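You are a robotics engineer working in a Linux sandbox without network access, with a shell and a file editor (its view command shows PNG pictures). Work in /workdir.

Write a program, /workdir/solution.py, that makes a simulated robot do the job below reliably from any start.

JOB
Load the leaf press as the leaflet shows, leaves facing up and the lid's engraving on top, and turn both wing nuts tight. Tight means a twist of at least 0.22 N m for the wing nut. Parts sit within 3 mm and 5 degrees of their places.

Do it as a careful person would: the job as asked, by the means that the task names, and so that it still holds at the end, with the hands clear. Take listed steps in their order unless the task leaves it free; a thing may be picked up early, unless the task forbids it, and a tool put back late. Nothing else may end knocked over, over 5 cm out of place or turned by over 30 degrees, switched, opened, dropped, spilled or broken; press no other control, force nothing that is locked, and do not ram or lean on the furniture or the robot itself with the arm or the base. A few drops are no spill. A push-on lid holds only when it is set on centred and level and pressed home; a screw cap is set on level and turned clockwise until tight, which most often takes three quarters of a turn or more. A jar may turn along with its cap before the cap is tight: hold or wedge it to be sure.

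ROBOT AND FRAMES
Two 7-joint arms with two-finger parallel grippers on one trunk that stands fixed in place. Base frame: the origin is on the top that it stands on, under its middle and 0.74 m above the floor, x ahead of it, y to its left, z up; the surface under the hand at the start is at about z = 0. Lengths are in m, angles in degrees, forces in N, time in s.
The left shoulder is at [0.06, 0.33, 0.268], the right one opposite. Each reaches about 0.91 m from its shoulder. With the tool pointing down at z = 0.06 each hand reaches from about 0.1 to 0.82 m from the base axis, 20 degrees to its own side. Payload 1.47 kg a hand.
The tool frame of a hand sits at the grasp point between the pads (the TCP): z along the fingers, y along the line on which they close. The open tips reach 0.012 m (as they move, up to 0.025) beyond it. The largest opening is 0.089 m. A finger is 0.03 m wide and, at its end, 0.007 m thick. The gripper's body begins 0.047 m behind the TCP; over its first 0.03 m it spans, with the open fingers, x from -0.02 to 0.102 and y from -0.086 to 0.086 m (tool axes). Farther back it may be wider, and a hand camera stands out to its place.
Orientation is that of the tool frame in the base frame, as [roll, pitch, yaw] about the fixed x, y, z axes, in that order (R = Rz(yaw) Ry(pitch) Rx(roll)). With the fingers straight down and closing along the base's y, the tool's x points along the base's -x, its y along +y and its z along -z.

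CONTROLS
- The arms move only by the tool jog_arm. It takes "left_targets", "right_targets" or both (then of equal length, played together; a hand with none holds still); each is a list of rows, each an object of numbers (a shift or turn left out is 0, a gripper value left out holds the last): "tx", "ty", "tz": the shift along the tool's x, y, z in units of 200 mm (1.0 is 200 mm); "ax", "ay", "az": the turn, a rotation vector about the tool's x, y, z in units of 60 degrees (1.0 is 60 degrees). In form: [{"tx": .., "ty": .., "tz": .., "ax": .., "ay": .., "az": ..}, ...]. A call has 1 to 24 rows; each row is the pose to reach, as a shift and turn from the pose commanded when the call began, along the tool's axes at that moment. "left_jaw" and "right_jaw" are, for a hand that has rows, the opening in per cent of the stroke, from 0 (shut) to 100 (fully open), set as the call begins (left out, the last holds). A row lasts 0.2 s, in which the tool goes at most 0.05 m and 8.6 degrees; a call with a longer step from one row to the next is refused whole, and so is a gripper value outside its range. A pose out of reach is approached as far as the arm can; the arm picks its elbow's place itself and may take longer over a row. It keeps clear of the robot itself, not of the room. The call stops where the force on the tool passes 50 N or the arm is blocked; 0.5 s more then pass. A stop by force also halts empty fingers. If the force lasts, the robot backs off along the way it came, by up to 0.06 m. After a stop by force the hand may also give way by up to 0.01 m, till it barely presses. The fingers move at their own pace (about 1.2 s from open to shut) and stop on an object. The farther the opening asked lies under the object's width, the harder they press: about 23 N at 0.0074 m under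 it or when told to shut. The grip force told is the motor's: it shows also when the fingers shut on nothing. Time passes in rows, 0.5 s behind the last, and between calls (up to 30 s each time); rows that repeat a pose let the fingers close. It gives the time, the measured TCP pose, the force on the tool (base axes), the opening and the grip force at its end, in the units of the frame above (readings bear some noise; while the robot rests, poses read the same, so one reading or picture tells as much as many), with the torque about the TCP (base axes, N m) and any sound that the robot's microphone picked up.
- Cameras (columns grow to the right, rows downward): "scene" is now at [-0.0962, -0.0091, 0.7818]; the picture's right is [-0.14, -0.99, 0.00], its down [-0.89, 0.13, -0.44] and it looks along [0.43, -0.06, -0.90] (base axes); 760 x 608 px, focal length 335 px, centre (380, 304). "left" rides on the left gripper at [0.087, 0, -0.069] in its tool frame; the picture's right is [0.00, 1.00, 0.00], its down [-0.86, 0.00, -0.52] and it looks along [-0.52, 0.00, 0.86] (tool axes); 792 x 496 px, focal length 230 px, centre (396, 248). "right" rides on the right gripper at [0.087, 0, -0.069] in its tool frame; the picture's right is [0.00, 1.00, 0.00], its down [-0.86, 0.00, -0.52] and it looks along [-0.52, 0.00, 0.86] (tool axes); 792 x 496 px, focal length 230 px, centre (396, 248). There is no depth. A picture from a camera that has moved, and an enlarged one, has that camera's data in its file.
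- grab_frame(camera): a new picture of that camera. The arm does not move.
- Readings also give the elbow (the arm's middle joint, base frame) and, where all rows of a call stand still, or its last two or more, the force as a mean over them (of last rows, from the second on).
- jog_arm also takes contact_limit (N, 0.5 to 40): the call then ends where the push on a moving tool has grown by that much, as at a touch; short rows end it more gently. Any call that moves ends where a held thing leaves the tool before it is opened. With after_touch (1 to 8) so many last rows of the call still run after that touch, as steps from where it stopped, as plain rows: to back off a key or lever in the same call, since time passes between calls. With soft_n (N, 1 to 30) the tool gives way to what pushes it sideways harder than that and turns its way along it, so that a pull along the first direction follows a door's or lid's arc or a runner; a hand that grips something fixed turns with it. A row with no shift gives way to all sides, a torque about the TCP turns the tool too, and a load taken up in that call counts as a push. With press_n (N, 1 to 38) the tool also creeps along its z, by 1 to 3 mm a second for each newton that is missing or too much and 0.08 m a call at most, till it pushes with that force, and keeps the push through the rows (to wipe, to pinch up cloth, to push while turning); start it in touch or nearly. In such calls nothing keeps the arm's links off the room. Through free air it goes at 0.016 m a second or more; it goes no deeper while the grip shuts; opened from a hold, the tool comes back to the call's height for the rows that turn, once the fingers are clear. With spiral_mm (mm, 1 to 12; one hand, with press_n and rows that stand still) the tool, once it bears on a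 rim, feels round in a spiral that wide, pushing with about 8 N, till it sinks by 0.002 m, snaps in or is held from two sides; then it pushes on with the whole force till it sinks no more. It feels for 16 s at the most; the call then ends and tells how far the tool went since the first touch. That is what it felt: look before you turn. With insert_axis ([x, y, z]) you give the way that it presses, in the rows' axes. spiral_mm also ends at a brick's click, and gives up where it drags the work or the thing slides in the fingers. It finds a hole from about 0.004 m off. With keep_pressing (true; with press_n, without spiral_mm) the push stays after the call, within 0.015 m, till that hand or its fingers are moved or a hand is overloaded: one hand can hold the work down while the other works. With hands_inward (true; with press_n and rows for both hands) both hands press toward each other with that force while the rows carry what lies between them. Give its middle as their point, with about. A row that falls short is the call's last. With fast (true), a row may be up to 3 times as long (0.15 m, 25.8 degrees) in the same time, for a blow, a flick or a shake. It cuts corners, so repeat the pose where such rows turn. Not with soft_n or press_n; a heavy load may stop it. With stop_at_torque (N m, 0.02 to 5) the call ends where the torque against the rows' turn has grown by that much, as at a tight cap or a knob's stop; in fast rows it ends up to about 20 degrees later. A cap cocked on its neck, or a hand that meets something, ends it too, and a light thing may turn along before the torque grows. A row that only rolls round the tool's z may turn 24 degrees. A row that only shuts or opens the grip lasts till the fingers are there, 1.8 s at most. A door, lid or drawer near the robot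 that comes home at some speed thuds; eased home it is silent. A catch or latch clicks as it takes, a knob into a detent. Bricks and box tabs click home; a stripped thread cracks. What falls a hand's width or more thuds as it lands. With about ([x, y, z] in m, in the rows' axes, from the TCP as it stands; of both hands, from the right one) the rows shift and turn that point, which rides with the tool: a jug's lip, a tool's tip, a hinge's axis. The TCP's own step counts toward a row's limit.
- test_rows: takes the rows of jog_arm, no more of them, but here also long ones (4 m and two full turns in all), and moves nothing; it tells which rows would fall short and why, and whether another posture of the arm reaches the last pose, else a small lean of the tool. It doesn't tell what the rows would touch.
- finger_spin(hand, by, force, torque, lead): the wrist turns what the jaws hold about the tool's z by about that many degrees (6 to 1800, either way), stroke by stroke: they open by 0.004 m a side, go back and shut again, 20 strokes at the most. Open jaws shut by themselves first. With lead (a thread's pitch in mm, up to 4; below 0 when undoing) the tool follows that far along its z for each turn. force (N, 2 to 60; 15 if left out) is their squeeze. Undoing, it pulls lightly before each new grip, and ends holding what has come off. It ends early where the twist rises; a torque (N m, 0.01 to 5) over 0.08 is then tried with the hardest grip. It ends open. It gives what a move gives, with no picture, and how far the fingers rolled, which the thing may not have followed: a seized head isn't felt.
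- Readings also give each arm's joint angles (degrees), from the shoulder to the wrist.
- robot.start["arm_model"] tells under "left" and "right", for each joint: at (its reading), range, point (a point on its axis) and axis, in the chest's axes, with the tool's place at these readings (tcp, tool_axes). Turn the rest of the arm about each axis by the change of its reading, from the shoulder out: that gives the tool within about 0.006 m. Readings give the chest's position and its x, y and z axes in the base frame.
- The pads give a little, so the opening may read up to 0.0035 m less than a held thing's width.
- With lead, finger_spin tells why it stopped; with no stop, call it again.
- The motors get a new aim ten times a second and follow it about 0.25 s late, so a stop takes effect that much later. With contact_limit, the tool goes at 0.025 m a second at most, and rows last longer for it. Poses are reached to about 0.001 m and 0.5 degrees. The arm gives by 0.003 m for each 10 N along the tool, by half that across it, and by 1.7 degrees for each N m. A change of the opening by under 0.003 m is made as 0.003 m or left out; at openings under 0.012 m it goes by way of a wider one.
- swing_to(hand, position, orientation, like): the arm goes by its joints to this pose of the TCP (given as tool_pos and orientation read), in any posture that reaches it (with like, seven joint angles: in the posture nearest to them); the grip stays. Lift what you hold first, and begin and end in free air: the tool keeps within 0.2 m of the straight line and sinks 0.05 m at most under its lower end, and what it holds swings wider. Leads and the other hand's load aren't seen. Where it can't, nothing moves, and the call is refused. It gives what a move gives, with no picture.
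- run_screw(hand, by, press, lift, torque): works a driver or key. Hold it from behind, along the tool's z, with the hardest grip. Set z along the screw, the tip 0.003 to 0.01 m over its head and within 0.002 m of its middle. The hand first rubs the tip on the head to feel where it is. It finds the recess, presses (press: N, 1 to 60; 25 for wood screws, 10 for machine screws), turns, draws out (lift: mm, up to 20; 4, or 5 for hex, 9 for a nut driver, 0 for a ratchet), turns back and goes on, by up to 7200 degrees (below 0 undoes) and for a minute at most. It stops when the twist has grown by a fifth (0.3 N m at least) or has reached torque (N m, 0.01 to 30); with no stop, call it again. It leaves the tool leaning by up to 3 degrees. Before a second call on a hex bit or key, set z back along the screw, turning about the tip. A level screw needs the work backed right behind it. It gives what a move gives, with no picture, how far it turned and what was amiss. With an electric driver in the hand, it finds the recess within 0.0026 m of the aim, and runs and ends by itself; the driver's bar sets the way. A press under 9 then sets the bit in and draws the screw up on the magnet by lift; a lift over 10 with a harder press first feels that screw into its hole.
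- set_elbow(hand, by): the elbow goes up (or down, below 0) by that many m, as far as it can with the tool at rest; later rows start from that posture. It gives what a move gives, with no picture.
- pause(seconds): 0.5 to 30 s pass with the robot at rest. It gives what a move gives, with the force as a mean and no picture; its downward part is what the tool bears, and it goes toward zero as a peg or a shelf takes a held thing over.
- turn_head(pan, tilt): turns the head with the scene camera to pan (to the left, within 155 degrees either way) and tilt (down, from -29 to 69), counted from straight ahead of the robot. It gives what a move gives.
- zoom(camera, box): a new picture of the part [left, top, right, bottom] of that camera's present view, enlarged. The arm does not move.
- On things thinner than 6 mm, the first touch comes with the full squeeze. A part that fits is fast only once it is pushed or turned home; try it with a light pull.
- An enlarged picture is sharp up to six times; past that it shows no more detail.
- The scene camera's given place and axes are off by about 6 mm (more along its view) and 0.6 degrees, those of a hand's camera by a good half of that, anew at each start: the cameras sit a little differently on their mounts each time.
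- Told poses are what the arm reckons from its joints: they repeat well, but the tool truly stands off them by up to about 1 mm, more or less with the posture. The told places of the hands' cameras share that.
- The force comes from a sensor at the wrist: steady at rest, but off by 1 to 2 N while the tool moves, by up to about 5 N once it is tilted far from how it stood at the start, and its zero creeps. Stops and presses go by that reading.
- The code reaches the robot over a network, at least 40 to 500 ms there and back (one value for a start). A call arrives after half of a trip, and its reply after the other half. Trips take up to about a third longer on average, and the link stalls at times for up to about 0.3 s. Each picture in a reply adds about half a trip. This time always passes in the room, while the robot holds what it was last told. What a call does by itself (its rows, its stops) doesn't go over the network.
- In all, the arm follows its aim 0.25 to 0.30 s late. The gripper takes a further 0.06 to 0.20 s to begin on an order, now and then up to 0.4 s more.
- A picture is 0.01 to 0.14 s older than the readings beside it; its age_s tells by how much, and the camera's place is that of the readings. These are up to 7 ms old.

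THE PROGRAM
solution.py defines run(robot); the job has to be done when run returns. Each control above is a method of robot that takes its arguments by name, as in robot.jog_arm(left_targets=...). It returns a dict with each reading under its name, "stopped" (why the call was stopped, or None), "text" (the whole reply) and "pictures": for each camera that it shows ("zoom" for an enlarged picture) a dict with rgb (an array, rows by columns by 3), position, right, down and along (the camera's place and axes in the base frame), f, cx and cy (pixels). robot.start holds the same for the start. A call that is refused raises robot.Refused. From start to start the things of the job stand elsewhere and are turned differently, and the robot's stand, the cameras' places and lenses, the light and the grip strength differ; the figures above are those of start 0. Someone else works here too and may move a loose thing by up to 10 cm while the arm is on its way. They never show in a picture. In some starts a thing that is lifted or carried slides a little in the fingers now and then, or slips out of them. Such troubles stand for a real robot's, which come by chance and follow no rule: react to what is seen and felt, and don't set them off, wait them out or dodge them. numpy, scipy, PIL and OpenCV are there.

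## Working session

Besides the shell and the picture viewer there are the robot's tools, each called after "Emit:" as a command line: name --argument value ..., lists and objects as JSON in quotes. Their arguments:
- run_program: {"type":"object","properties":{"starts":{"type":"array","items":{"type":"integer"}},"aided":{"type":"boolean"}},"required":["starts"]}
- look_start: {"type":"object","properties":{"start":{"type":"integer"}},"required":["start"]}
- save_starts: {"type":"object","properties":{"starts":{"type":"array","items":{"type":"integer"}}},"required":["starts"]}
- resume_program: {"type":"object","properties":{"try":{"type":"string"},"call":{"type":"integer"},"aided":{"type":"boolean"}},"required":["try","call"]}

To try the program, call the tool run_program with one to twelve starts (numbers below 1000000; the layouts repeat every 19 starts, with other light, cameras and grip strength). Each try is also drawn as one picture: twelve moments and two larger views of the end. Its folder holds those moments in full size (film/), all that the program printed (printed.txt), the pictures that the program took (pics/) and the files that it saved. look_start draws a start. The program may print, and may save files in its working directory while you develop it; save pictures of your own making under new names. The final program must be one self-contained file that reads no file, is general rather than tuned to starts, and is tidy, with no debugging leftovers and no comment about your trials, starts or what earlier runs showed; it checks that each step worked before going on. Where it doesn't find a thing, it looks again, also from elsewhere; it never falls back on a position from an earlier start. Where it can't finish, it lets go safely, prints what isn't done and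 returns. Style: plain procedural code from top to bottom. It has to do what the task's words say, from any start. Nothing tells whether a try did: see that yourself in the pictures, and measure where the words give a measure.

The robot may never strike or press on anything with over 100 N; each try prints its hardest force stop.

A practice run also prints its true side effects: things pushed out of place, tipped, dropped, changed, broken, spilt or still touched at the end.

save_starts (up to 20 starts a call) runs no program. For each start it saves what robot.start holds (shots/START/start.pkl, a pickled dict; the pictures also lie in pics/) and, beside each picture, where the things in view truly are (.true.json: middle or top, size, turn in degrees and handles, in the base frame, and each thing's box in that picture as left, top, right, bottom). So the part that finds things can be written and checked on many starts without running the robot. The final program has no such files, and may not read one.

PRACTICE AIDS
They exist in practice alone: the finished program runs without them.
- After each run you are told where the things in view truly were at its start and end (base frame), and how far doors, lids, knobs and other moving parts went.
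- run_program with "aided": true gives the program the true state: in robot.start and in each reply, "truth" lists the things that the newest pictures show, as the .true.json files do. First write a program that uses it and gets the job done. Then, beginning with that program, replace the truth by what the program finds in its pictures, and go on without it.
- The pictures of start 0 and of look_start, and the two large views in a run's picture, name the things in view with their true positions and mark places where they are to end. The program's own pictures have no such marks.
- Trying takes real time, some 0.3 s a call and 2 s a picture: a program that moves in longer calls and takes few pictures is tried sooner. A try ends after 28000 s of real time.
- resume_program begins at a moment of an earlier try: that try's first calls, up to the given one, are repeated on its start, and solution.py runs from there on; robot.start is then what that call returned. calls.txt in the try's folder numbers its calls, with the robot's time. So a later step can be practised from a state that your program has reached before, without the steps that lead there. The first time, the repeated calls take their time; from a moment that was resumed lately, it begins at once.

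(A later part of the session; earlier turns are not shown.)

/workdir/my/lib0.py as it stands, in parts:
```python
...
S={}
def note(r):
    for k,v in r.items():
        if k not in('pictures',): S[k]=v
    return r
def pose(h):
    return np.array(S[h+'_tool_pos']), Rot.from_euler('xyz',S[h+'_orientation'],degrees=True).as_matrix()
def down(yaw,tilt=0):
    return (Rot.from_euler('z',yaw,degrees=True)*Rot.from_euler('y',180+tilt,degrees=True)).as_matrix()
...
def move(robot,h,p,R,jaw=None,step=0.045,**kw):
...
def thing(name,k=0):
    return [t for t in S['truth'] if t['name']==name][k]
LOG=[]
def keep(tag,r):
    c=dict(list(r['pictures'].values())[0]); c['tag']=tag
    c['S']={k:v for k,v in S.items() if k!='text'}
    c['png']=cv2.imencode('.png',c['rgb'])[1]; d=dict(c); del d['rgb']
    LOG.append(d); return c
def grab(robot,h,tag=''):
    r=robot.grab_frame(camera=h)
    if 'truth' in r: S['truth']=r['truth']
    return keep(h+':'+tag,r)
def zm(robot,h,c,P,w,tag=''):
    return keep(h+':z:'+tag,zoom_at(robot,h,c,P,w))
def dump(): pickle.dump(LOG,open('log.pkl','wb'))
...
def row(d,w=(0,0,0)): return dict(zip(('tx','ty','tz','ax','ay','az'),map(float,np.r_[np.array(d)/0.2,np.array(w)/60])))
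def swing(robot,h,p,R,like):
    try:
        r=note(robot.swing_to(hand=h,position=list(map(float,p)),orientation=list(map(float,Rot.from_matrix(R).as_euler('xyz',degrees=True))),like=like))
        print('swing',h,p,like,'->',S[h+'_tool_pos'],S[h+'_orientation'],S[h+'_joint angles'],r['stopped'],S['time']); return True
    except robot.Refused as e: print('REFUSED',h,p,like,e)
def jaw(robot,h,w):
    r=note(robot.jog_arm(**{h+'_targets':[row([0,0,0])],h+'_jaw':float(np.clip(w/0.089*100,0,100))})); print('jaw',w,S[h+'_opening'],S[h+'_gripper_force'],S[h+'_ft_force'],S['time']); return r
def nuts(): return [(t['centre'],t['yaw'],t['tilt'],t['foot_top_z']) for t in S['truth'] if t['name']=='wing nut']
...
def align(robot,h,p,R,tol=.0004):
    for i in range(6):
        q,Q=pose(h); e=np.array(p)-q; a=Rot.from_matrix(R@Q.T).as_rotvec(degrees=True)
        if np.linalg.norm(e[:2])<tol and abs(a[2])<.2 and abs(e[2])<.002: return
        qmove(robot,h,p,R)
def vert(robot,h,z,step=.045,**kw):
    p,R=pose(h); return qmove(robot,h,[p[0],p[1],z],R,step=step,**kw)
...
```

```bash
cd /workdir; cat my/lib0.py > solution.py; cat >> solution.py <<'EOF'
def turn(robot,h,deg,feed=0,step=20,quiet=False,**kw):
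    n=int(np.ceil(abs(deg)/step))
    r=note(robot.jog_arm(**{h+'_targets':[row([0,0,feed*i/n],[0,0,deg*i/n]) for i in range(1,n+1)]},**kw))
    if not quiet: print('%.1f'%S['time'],S[h+'_tool_pos'],S[h+'_orientation'][2],'F',S[h+'_ft_force'],'Tz',S[h+'_wrist_torque'][2],S[h+'_opening'],(S['stopped'] or '')[:40],[l for l in r['text'].split('\n') if l.split(':')[0].split('_')[0].split(' ')[0] not in('time','left','right','chest','head','stopped')])
    return r
def tr(robot,h):
    r=robot.grab_frame(camera=h); c=keep(h,r); S['truth']=r['truth']
    n=max(nuts(),key=lambda n:n[0][2]); t=thing('press base'); print('   nut',n,'base',t['centre'],t['yaw'],'lid',thing('press lid')['foot_top_z']); return n,c
def run(robot):
    note(robot.start); note(robot.pause(seconds=.5)); h='left'
    R=down(210); b=np.array([.4058,-.039])
    move(robot,h,[*b,.125],down(120));move(robot,h,[*b,.125],R)
    align(robot,h,[*b,.073+.0352+.003],R)
    vert(robot,h,.073+.0352-.006,step=.001,contact_limit=2)
    r=turn(robot,h,180,press_n=3); z=pose(h)[0][2]; print(list(r))
    for k in range(10):
        jaw(robot,h,.044); turn(robot,h,-180,quiet=True); n,c=tr(robot,h); zm(robot,h,c,n[0],132); z-=.0005; align(robot,h,[*n[0][:2],z],R,.0005); jaw(robot,h,0)
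        if k<8: r=turn(robot,h,180,feed=.0005)
        else:
            for i in range(12):
                turn(robot,h,15,step=7.5,**({'press_n':20} if k==9 else {}))
                if i%3==2: tr(robot,h)
                if abs(S[h+'_wrist_torque'][2])>.7: break
    for k in range(2):
        if abs(S[h+'_wrist_torque'][2])>.7: break
        jaw(robot,h,.044); vert(robot,h,z); turn(robot,h,-180,quiet=True); n,c=tr(robot,h); zm(robot,h,c,n[0],132); align(robot,h,[*n[0][:2],z],R,.0005); jaw(robot,h,0)
        for i in range(12):
                turn(robot,h,15,step=7.5,press_n=25)
                if i%3==2: tr(robot,h)
                if abs(S[h+'_wrist_torque'][2])>.7: break
    jaw(robot,h,.044); vert(robot,h,.16); tr(robot,h)
    dump()
EOF
```

```text
(no output)
```

Emit:
resume_program --try "009_start0" --call 528 --aided true

```text
start 0: the program ran to its end; ended at 769 s after 173 calls; force stops 0; side effects: none; picture: runs/012_start0/film.png
truly, at the start (base frame, m): press base middle [0.406, -0.109, 0.041], turned 90.0 degrees; felt pad middle [0.421, 0.1, 0.024], turned -89.0 degrees; red leaf blotter middle [0.327, -0.325, 0.024], turned -89.0 degrees; yellow leaf blotter middle [0.225, 0.098, 0.024], turned -89.0 degrees; green leaf blotter middle [0.425, -0.324, 0.024], turned -89.0 degrees; felt pad middle [0.229, -0.326, 0.024], turned -89.0 degrees; press lid middle [0.323, 0.099, 0.027], turned -89.0 degrees; steel washer middle [0.23, -0.088, 0.02], turned -89.0 degrees; steel washer middle [0.231, -0.14, 0.02], turned -89.0 degrees; wing nut middle [0.345, -0.117, 0.016], turned -36.0 degrees; wing nut middle [0.128, -0.04, 0.007], turned 7.0 degrees; leaf press leaflet middle [0.618, -0.121, 0.133], turned -91.0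 degrees; teal project board middle [0.325, -0.113, 0.011], turned -89.0 degrees; letter n block middle [0.4, 0.268, 0.021], turned -84.0 degrees; letter y block middle [0.325, 0.268, 0.021], turned -84.0 degrees; letter o block middle [0.4, 0.33, 0.021], turned -95.0 degrees
truly, at the end (base frame, m): press base middle [0.381, -0.099, 0.041], turned 56.0 degrees; felt pad middle [0.38, -0.099, 0.048], turned -124.0 degrees; red leaf blotter middle [0.381, -0.099, 0.032], turned -124.0 degrees; yellow leaf blotter middle [0.381, -0.099, 0.037], turned -124.0 degrees; green leaf blotter middle [0.381, -0.099, 0.042], turned -124.0 degrees; felt pad middle [0.381, -0.099, 0.027], turned -124.0 degrees; press lid middle [0.38, -0.099, 0.057], turned -124.0 degrees; steel washer middle [0.419, -0.041, 0.064], turned -122.0 degrees; steel washer middle [0.341, -0.157, 0.065], turned -125.0 degrees; wing nut middle [0.33, -0.098, 0.016], turned -80.0 degrees; wing nut middle [0.419, -0.041, 0.076], turned 167.0 degrees; teal project board middle [0.326, -0.113, 0.011], turned -89.0 degrees; leaf press leaflet middle [0.618, -0.121, 0.133], turned -91.0 degrees; letter n block middle [0.4, 0.268, 0.021], turned -84.0 degrees; letter y block middle [0.325, 0.268, 0.021], turned -84.0 degrees; letter h block middle [0.25, 0.268, 0.021], turned -95.0 degrees
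  []
727.2 [0.4138, -0.0383, 0.0999] -135.2 F [-2.8, 3.8, 18.6] Tz 0.04 0.0031  []
728.2 [0.4139, -0.0384, 0.0999] -150.0 F [-1.7, 3.7, 18.1] Tz 0.04 0.0031  []
   nut ([0.415, -0.038, 0.076], 30.0, 0, [0.066, 0.085]) base [0.394, -0.105, 0.041] 73.0 lid [0.05, 0.063]
jaw 0.044 0.0439 0.0 [0.1, 0.1, 0.2] 730.2
   nut ([0.415, -0.038, 0.076], 30.0, 0, [0.067, 0.086]) base [0.394, -0.105, 0.041] 73.0 lid [0.051, 0.063]
jaw 0 0.0031 19.8 [0.2, 0.5, 0.4] 740.8
741.8 [0.4164, -0.0378, 0.1001] 15.1 F [-5.1, 8.0, 18.8] Tz 0.02 0.0031  []
742.8 [0.4167, -0.0387, 0.0999] 0.2 F [-5.2, 7.4, 23.2] Tz 0.0 0.0031  []
743.9 [0.417, -0.0392, 0.0996] -14.7 F [-5.5, 7.3, 25.2] Tz 0.0 0.0031  []
   nut ([0.416, -0.039, 0.076], -15.0, 0, [0.066, 0.085]) base [0.395, -0.106, 0.041] 73.0 lid [0.05, 0.062]
745.1 [0.417, -0.0397, 0.0996] -29.9 F [-5.1, 6.2, 24.3] Tz 0.02 0.0031  []
746.1 [0.417, -0.0402, 0.0995] -44.7 F [-6.1, 6.5, 24.7] Tz 0.02 0.0031  []
747.1 [0.417, -0.0406, 0.0993] -60.0 F [-5.2, 4.8, 24.3] Tz 0.03 0.0031  []
   nut ([0.416, -0.039, 0.076], -60.0, 0, [0.066, 0.085]) base [0.395, -0.106, 0.041] 72.0 lid [0.05, 0.062]
748.3 [0.4169, -0.0409, 0.0993] -74.7 F [-4.7, 4.5, 24.3] Tz 0.03 0.0031  []
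749.4 [0.4165, -0.0412, 0.0995] -89.7 F [-5.1, 5.3, 24.9] Tz 0.04 0.0031  []
750.4 [0.4163, -0.0413, 0.0995] -104.8 F [-4.7, 3.9, 24.5] Tz 0.04 0.0031  []
   nut ([0.417, -0.04, 0.076], -105.0, 0, [0.066, 0.085]) base [0.396, -0.107, 0.041] 72.0 lid [0.05, 0.062]
751.6 [0.4161, -0.0412, 0.0995] -119.8 F [-4.5, 3.4, 24.3] Tz 0.04 0.0031  []
752.6 [0.4161, -0.0412, 0.0994] -135.0 F [-5.3, 4.1, 24.7] Tz 0.06 0.0031  []
753.7 [0.4161, -0.0411, 0.0994] -149.6 F [-5.4, 7.0, 26.4] Tz 0.05 0.0031  []
   nut ([0.418, -0.04, 0.075], -149.0, 0, [0.066, 0.085]) base [0.396, -0.107, 0.041] 72.0 lid [0.05, 0.062]
jaw 0.044 0.0439 0.1 [0.0, 0.2, 0.2] 756.1
   nut ([0.417, -0.04, 0.076], -149.0, 0, [0.066, 0.085]) base [0.396, -0.107, 0.041] 72.0 lid [0.051, 0.063]
jaw 0 0.0031 19.8 [0.6, -0.3, 0.4] 762.1
763.2 [0.4178, -0.0398, 0.1003] 14.9 F [-4.4, 6.6, 18.5] Tz 0.02 0.0031  []
764.2 [0.4183, -0.0401, 0.0994] 0.2 F [-6.9, 9.4, 24.1] Tz 0.04 0.0031  []
765.2 [0.4185, -0.0403, 0.0997] -13.3 F [-5.9, 9.6, 26.0] Tz 0.82 0.0088  []
   nut ([0.419, -0.041, 0.075], 178.0, 0, [0.066, 0.085]) base [0.394, -0.106, 0.041] 70.0 lid [0.05, 0.062]
jaw 0.044 0.0439 0.0 [0.1, 0.3, 0.1] 767.7
   nut ([0.419, -0.041, 0.076], 167.0, 0, [0.066, 0.085]) base [0.381, -0.099, 0.041] 56.0 lid [0.051, 0.063]
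```

```bash
cd /workdir; cat runs/012_start0/printed.txt | grep -v -e '^jaw' -e '^move' | cut -c1-200
```

```text
596.2 [0.4055, -0.0388, 0.1071] -150.2 F [-1.7, 1.1, 0.9] Tz 0.0 0.0031  []
['stopped', 'text', 'time', 'left_tool_pos', 'left_orientation', 'left_ft_force', 'left_wrist_torque', 'left_opening', 'left_gripper_force', 'left_joint angles', 'left_elbow', 'right_tool_pos', 'right
   nut ([0.406, -0.039, 0.081], 30.0, 0, [0.071, 0.09]) base [0.406, -0.109, 0.041] 90.0 lid [0.051, 0.063]
605.2 [0.4067, -0.0385, 0.1067] -150.2 F [-0.3, 0.3, 0.3] Tz 0.03 0.0031  []
   nut ([0.407, -0.038, 0.08], -150.0, 0, [0.071, 0.09]) base [0.406, -0.108, 0.041] 89.0 lid [0.051, 0.063]
617.6 [0.4072, -0.0375, 0.1056] -150.0 F [0.4, 2.1, 0.6] Tz 0.01 0.0031  []
   nut ([0.408, -0.038, 0.08], 30.0, 0, [0.07, 0.089]) base [0.407, -0.108, 0.041] 89.0 lid [0.051, 0.063]
630.8 [0.408, -0.0379, 0.1054] -149.8 F [0.8, 1.7, 0.3] Tz 0.0 0.0031  []
   nut ([0.408, -0.038, 0.079], -150.0, 0, [0.07, 0.089]) base [0.407, -0.108, 0.041] 89.0 lid [0.051, 0.063]
644.0 [0.4089, -0.0375, 0.1054] -150.1 F [0.8, 1.1, 0.3] Tz 0.01 0.0031  []
   nut ([0.41, -0.037, 0.079], 30.0, 0, [0.069, 0.088]) base [0.408, -0.107, 0.041] 88.0 lid [0.051, 0.063]
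657.6 [0.4094, -0.0364, 0.1038] -149.8 F [-0.1, 2.7, 1.0] Tz 0.0 0.0031  []
   nut ([0.41, -0.036, 0.078], -150.0, 0, [0.069, 0.088]) base [0.408, -0.106, 0.041] 88.0 lid [0.051, 0.063]
667.3 [0.4101, -0.0361, 0.1035] -150.2 F [-0.2, 0.4, 0.3] Tz 0.0 0.0031  []
   nut ([0.411, -0.035, 0.078], 30.0, 0, [0.068, 0.087]) base [0.408, -0.105, 0.041] 88.0 lid [0.051, 0.063]
677.2 [0.4111, -0.0349, 0.1038] -150.0 F [0.6, 2.3, 0.7] Tz 0.03 0.0031  []
   nut ([0.412, -0.035, 0.077], -150.0, 0, [0.068, 0.087]) base [0.409, -0.105, 0.041] 87.0 lid [0.051, 0.063]
687.1 [0.4127, -0.0342, 0.1017] -150.2 F [0.5, 2.0, 0.4] Tz -0.01 0.0031  []
   nut ([0.413, -0.034, 0.077], 30.0, 0, [0.067, 0.086]) base [0.407, -0.104, 0.041] 85.0 lid [0.051, 0.063]
694.1 [0.4127, -0.0344, 0.1016] 14.7 F [0.0, 0.5, 0.2] Tz -0.01 0.0031  []
695.1 [0.4131, -0.0344, 0.1014] 0.0 F [0.6, 2.8, 0.1] Tz 0.0 0.0031  []
696.2 [0.4126, -0.0344, 0.1013] -15.1 F [0.1, 1.6, 0.4] Tz 0.0 0.0031  []
   nut ([0.414, -0.035, 0.077], -15.0, 0, [0.067, 0.086]) base [0.408, -0.105, 0.041] 85.0 lid [0.051, 0.063]
697.5 [0.4128, -0.0344, 0.1013] -29.9 F [0.7, 2.2, 0.3] Tz -0.02 0.0031  []
698.5 [0.4121, -0.0343, 0.1013] -45.1 F [0.3, 1.3, 0.2] Tz 0.0 0.0031  []
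699.6 [0.4121, -0.0341, 0.1013] -60.0 F [0.3, 1.0, 0.6] Tz 0.01 0.0031  []
   nut ([0.413, -0.035, 0.077], -60.0, 0, [0.067, 0.086]) base [0.407, -0.105, 0.041] 85.0 lid [0.051, 0.063]
701.7 [0.4126, -0.0345, 0.1014] -75.3 F [-0.5, -0.2, 0.2] Tz -0.01 0.0031  []
702.7 [0.4127, -0.0347, 0.1021] -90.3 F [-0.3, -0.2, 0.5] Tz -0.01 0.0031  []
703.9 [0.4124, -0.0347, 0.1024] -105.0 F [0.0, 0.5, 0.4] Tz 0.0 0.0031  []
   nut ([0.412, -0.036, 0.078], -105.0, 0, [0.068, 0.087]) base [0.393, -0.103, 0.042] 74.0 lid [0.051, 0.064]
705.1 [0.4119, -0.0343, 0.1025] -120.3 F [0.0, 0.5, 0.4] Tz 0.01 0.0031  []
706.1 [0.4126, -0.0343, 0.1022] -135.0 F [-0.1, 0.9, 0.2] Tz -0.02 0.0031  []
707.1 [0.4123, -0.0345, 0.1024] -149.9 F [0.2, -0.4, 0.4] Tz 0.02 0.0031  []
   nut ([0.411, -0.035, 0.078], -150.0, 1, [0.068, 0.088]) base [0.392, -0.102, 0.042] 74.0 lid [0.051, 0.065]
   nut ([0.412, -0.035, 0.077], -150.0, 0, [0.067, 0.086]) base [0.392, -0.102, 0.041] 74.0 lid [0.051, 0.063]
716.0 [0.413, -0.0358, 0.1017] 15.0 F [-5.9, 8.1, 18.8] Tz 0.02 0.0031  []
717.0 [0.4129, -0.0357, 0.1002] 0.0 F [-5.1, 7.6, 17.9] Tz 0.03 0.0031  []
718.1 [0.4134, -0.0367, 0.1003] -15.1 F [-5.3, 9.3, 20.4] Tz 0.02 0.0031  []
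   nut ([0.413, -0.036, 0.076], 165.0, 0, [0.067, 0.086]) base [0.393, -0.103, 0.041] 73.0 lid [0.051, 0.063]
719.3 [0.4135, -0.0371, 0.1002] -30.0 F [-3.9, 6.8, 19.4] Tz 0.02 0.0031  []
720.3 [0.4138, -0.0371, 0.1002] -45.1 F [-3.6, 7.3, 19.8] Tz 0.03 0.0031  []
721.4 [0.4138, -0.0373, 0.1001] -60.0 F [-3.2, 6.5, 19.2] Tz 0.03 0.0031  []
   nut ([0.414, -0.037, 0.076], 120.0, 0, [0.067, 0.086]) base [0.394, -0.104, 0.041] 73.0 lid [0.051, 0.063]
722.5 [0.4139, -0.0376, 0.1] -75.0 F [-3.2, 4.6, 18.8] Tz 0.03 0.0031  []
723.9 [0.4138, -0.0379, 0.1001] -90.2 F [-2.5, 4.3, 19.4] Tz 0.02 0.0031  []
725.0 [0.4139, -0.0381, 0.1] -104.9 F [-2.9, 5.2, 19.4] Tz 0.04 0.0031  []
   nut ([0.414, -0.038, 0.076], 75.0, 0, [0.067, 0.086]) base [0.394, -0.104, 0.041] 73.0 lid [0.051, 0.063]
726.1 [0.4138, -0.0383, 0.1] -120.1 F [-2.4, 5.0, 19.2] Tz 0.03 0.0031  []
727.2 [0.4138, -0.0383, 0.0999] -135.2 F [-2.8, 3.8, 18.6] Tz 0.04 0.0031  []
728.2 [0.4139, -0.0384, 0.0999] -150.0 F [-1.7, 3.7, 18.1] Tz 0.04 0.0031  []
   nut ([0.415, -0.038, 0.076], 30.0, 0, [0.066, 0.085]) base [0.394, -0.105, 0.041] 73.0 lid [0.05, 0.063]
   nut ([0.415, -0.038, 0.076], 30.0, 0, [0.067, 0.086]) base [0.394, -0.105, 0.041] 73.0 lid [0.051, 0.063]
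741.8 [0.4164, -0.0378, 0.1001] 15.1 F [-5.1, 8.0, 18.8] Tz 0.02 0.0031  []
742.8 [0.4167, -0.0387, 0.0999] 0.2 F [-5.2, 7.4, 23.2] Tz 0.0 0.0031  []
743.9 [0.417, -0.0392, 0.0996] -14.7 F [-5.5, 7.3, 25.2] Tz 0.0 0.0031  []
   nut ([0.416, -0.039, 0.076], -15.0, 0, [0.066, 0.085]) base [0.395, -0.106, 0.041] 73.0 lid [0.05, 0.062]
745.1 [0.417, -0.0397, 0.0996] -29.9 F [-5.1, 6.2, 24.3] Tz 0.02 0.0031  []
746.1 [0.417, -0.0402, 0.0995] -44.7 F [-6.1, 6.5, 24.7] Tz 0.02 0.0031  []
747.1 [0.417, -0.0406, 0.0993] -60.0 F [-5.2, 4.8, 24.3] Tz 0.03 0.0031  []
   nut ([0.416, -0.039, 0.076], -60.0, 0, [0.066, 0.085]) base [0.395, -0.106, 0.041] 72.0 lid [0.05, 0.062]
748.3 [0.4169, -0.0409, 0.0993] -74.7 F [-4.7, 4.5, 24.3] Tz 0.03 0.0031  []
749.4 [0.4165, -0.0412, 0.0995] -89.7 F [-5.1, 5.3, 24.9] Tz 0.04 0.0031  []
750.4 [0.4163, -0.0413, 0.0995] -104.8 F [-4.7, 3.9, 24.5] Tz 0.04 0.0031  []
   nut ([0.417, -0.04, 0.076], -105.0, 0, [0.066, 0.085]) base [0.396, -0.107, 0.041] 72.0 lid [0.05, 0.062]
751.6 [0.4161, -0.0412, 0.0995] -119.8 F [-4.5, 3.4, 24.3] Tz 0.04 0.0031  []
752.6 [0.4161, -0.0412, 0.0994] -135.0 F [-5.3, 4.1, 24.7] Tz 0.06 0.0031  []
753.7 [0.4161, -0.0411, 0.0994] -149.6 F [-5.4, 7.0, 26.4] Tz 0.05 0.0031  []
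   nut ([0.418, -0.04, 0.075], -149.0, 0, [0.066, 0.085]) base [0.396, -0.107, 0.041] 72.0 lid [0.05, 0.062]
   nut ([0.417, -0.04, 0.076], -149.0, 0, [0.066, 0.085]) base [0.396, -0.107, 0.041] 72.0 lid [0.051, 0.063]
763.2 [0.4178, -0.0398, 0.1003] 14.9 F [-4.4, 6.6, 18.5] Tz 0.02 0.0031  []
764.2 [0.4183, -0.0401, 0.0994] 0.2 F [-6.9, 9.4, 24.1] Tz 0.04 0.0031  []
765.2 [0.4185, -0.0403, 0.0997] -13.3 F [-5.9, 9.6, 26.0] Tz 0.82 0.0088  []
   nut ([0.419, -0.041, 0.075], 178.0, 0, [0.066, 0.085]) base [0.394, -0.106, 0.041] 70.0 lid [0.05, 0.062]
   nut ([0.419, -0.041, 0.076], 167.0, 0, [0.066, 0.085]) base [0.381, -0.099, 0.041] 56.0 lid [0.051, 0.063]
```

```bash
cd /workdir; cat my/lib0.py > solution.py; cat >> solution.py <<'EOF'
SH={'left':np.array([.06,.33]),'right':np.array([.06,-.33])}; SG={'left':1,'right':-1}
def like(h,p,yaw):
    d=np.array(p[:2])-SH[h]; az=np.degrees(np.arctan2(d[1],d[0]))
    return [float(-SG[h]*az),-10,0,130,0,60,float((SG[h]*(yaw-az)-180+180)%360-180)]
def go(robot,h,p,yaw): return swing(robot,h,p,down(yaw),like(h,p,yaw))
def park(robot,h): go(robot,h,[.3,.58*SG[h] if h=='right' else .4,.34],90*SG[h])
def look(robot,h,cam,yaw=None):
    yaw=90*SG[h] if yaw is None else yaw
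    p=np.array(cam)-down(yaw)@[.087,0,-.069]
    while np.hypot(*(p[:2]-SH[h]))<.24: p[0]+=.005
    return p,yaw
def box(robot,h,b,tag): return keep(h+':z:'+tag,robot.zoom(camera=h,box=b))
ALL={}
def g(robot,h,tag):
    c=grab(robot,h,tag)
    for t in S['truth']: ALL[(t['name'],round(t['centre'][0],2),round(t['centre'][1],2))]=t
    return c
def get(n): return [t for k,t in ALL.items() if k[0]==n]
def run(robot):
    note(robot.start)
    for t in S['truth']: ALL[(t['name'],round(t['centre'][0],2),round(t['centre'][1],2))]=t
    bx,by,_=get('teal project board')[0]['centre']
    park(robot,'left'); h='right'
    go(robot,h,*look(robot,h,[.44,-.15,.42],180)); c=g(robot,h,'first')
    for h in('right','left'):
        s=SG[h]
        for z,yaws in((.26,(180,90,0)),(.12,(0,90,180))):
            for y in yaws:
                y=y if y else 25*(1 if h=='left' else 1)
                p=[bx+.04,by+s*.212,z]
                if z==.26 and y==180: go(robot,h,p,y*s)
                else: move(robot,h,p,down(y*s))
                g(robot,h,'cal')
        go(robot,h,*look(robot,h,[.44,by+s*.17,.4],180)); c=g(robot,h,'survey'); box(robot,h,[198,45,594,293],'survey')
        for n in get('wing nut'):
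            P=np.array(n['centre'])
            if (P[1]<-.2)!=(h=='right'): continue
            for k,o in enumerate(((0,0),(.11,0),(-.06,-s*.13))):
                p,yaw=look(robot,h,[min(P[0]+o[0],.5) if P[0]<.42 or k!=1 else P[0]-.12,P[1]+o[1],.3])
                go(robot,h,p,yaw) if k==0 else move(robot,h,p,down(yaw))
                zm(robot,h,g(robot,h,'nut') if k==0 else dict(c,position=pose(h)[0]+pose(h)[1]@[.087,0,-.069]),P,132,'nut')
                if k==0: c=dict(LOG[-2],rgb=np.zeros((496,792,3)))
        if h=='left':
            b=get('press base')[0]; P=np.array(b['centre']); P[2]+=.032; a=np.radians(b['yaw']); u=np.array([np.cos(a),np.sin(a),0])
            p,yaw=look(robot,h,[P[0],P[1]-.04,.28]); go(robot,h,p,yaw); c=g(robot,h,'base')
            for k in(1,-1): zm(robot,h,c,P+k*.07*u,132,'bolt')
            W=np.mean([t['centre'] for t in get('steel washer')],0)
            p,yaw=look(robot,h,[W[0],W[1]-.06,.2]); go(robot,h,p,yaw); c=g(robot,h,'washer'); zm(robot,h,c,W,200,'washer')
        else: park(robot,h)
    LOG[0]['all']=list(ALL.values())
    dump()
EOF
```

```text
(no output)
```

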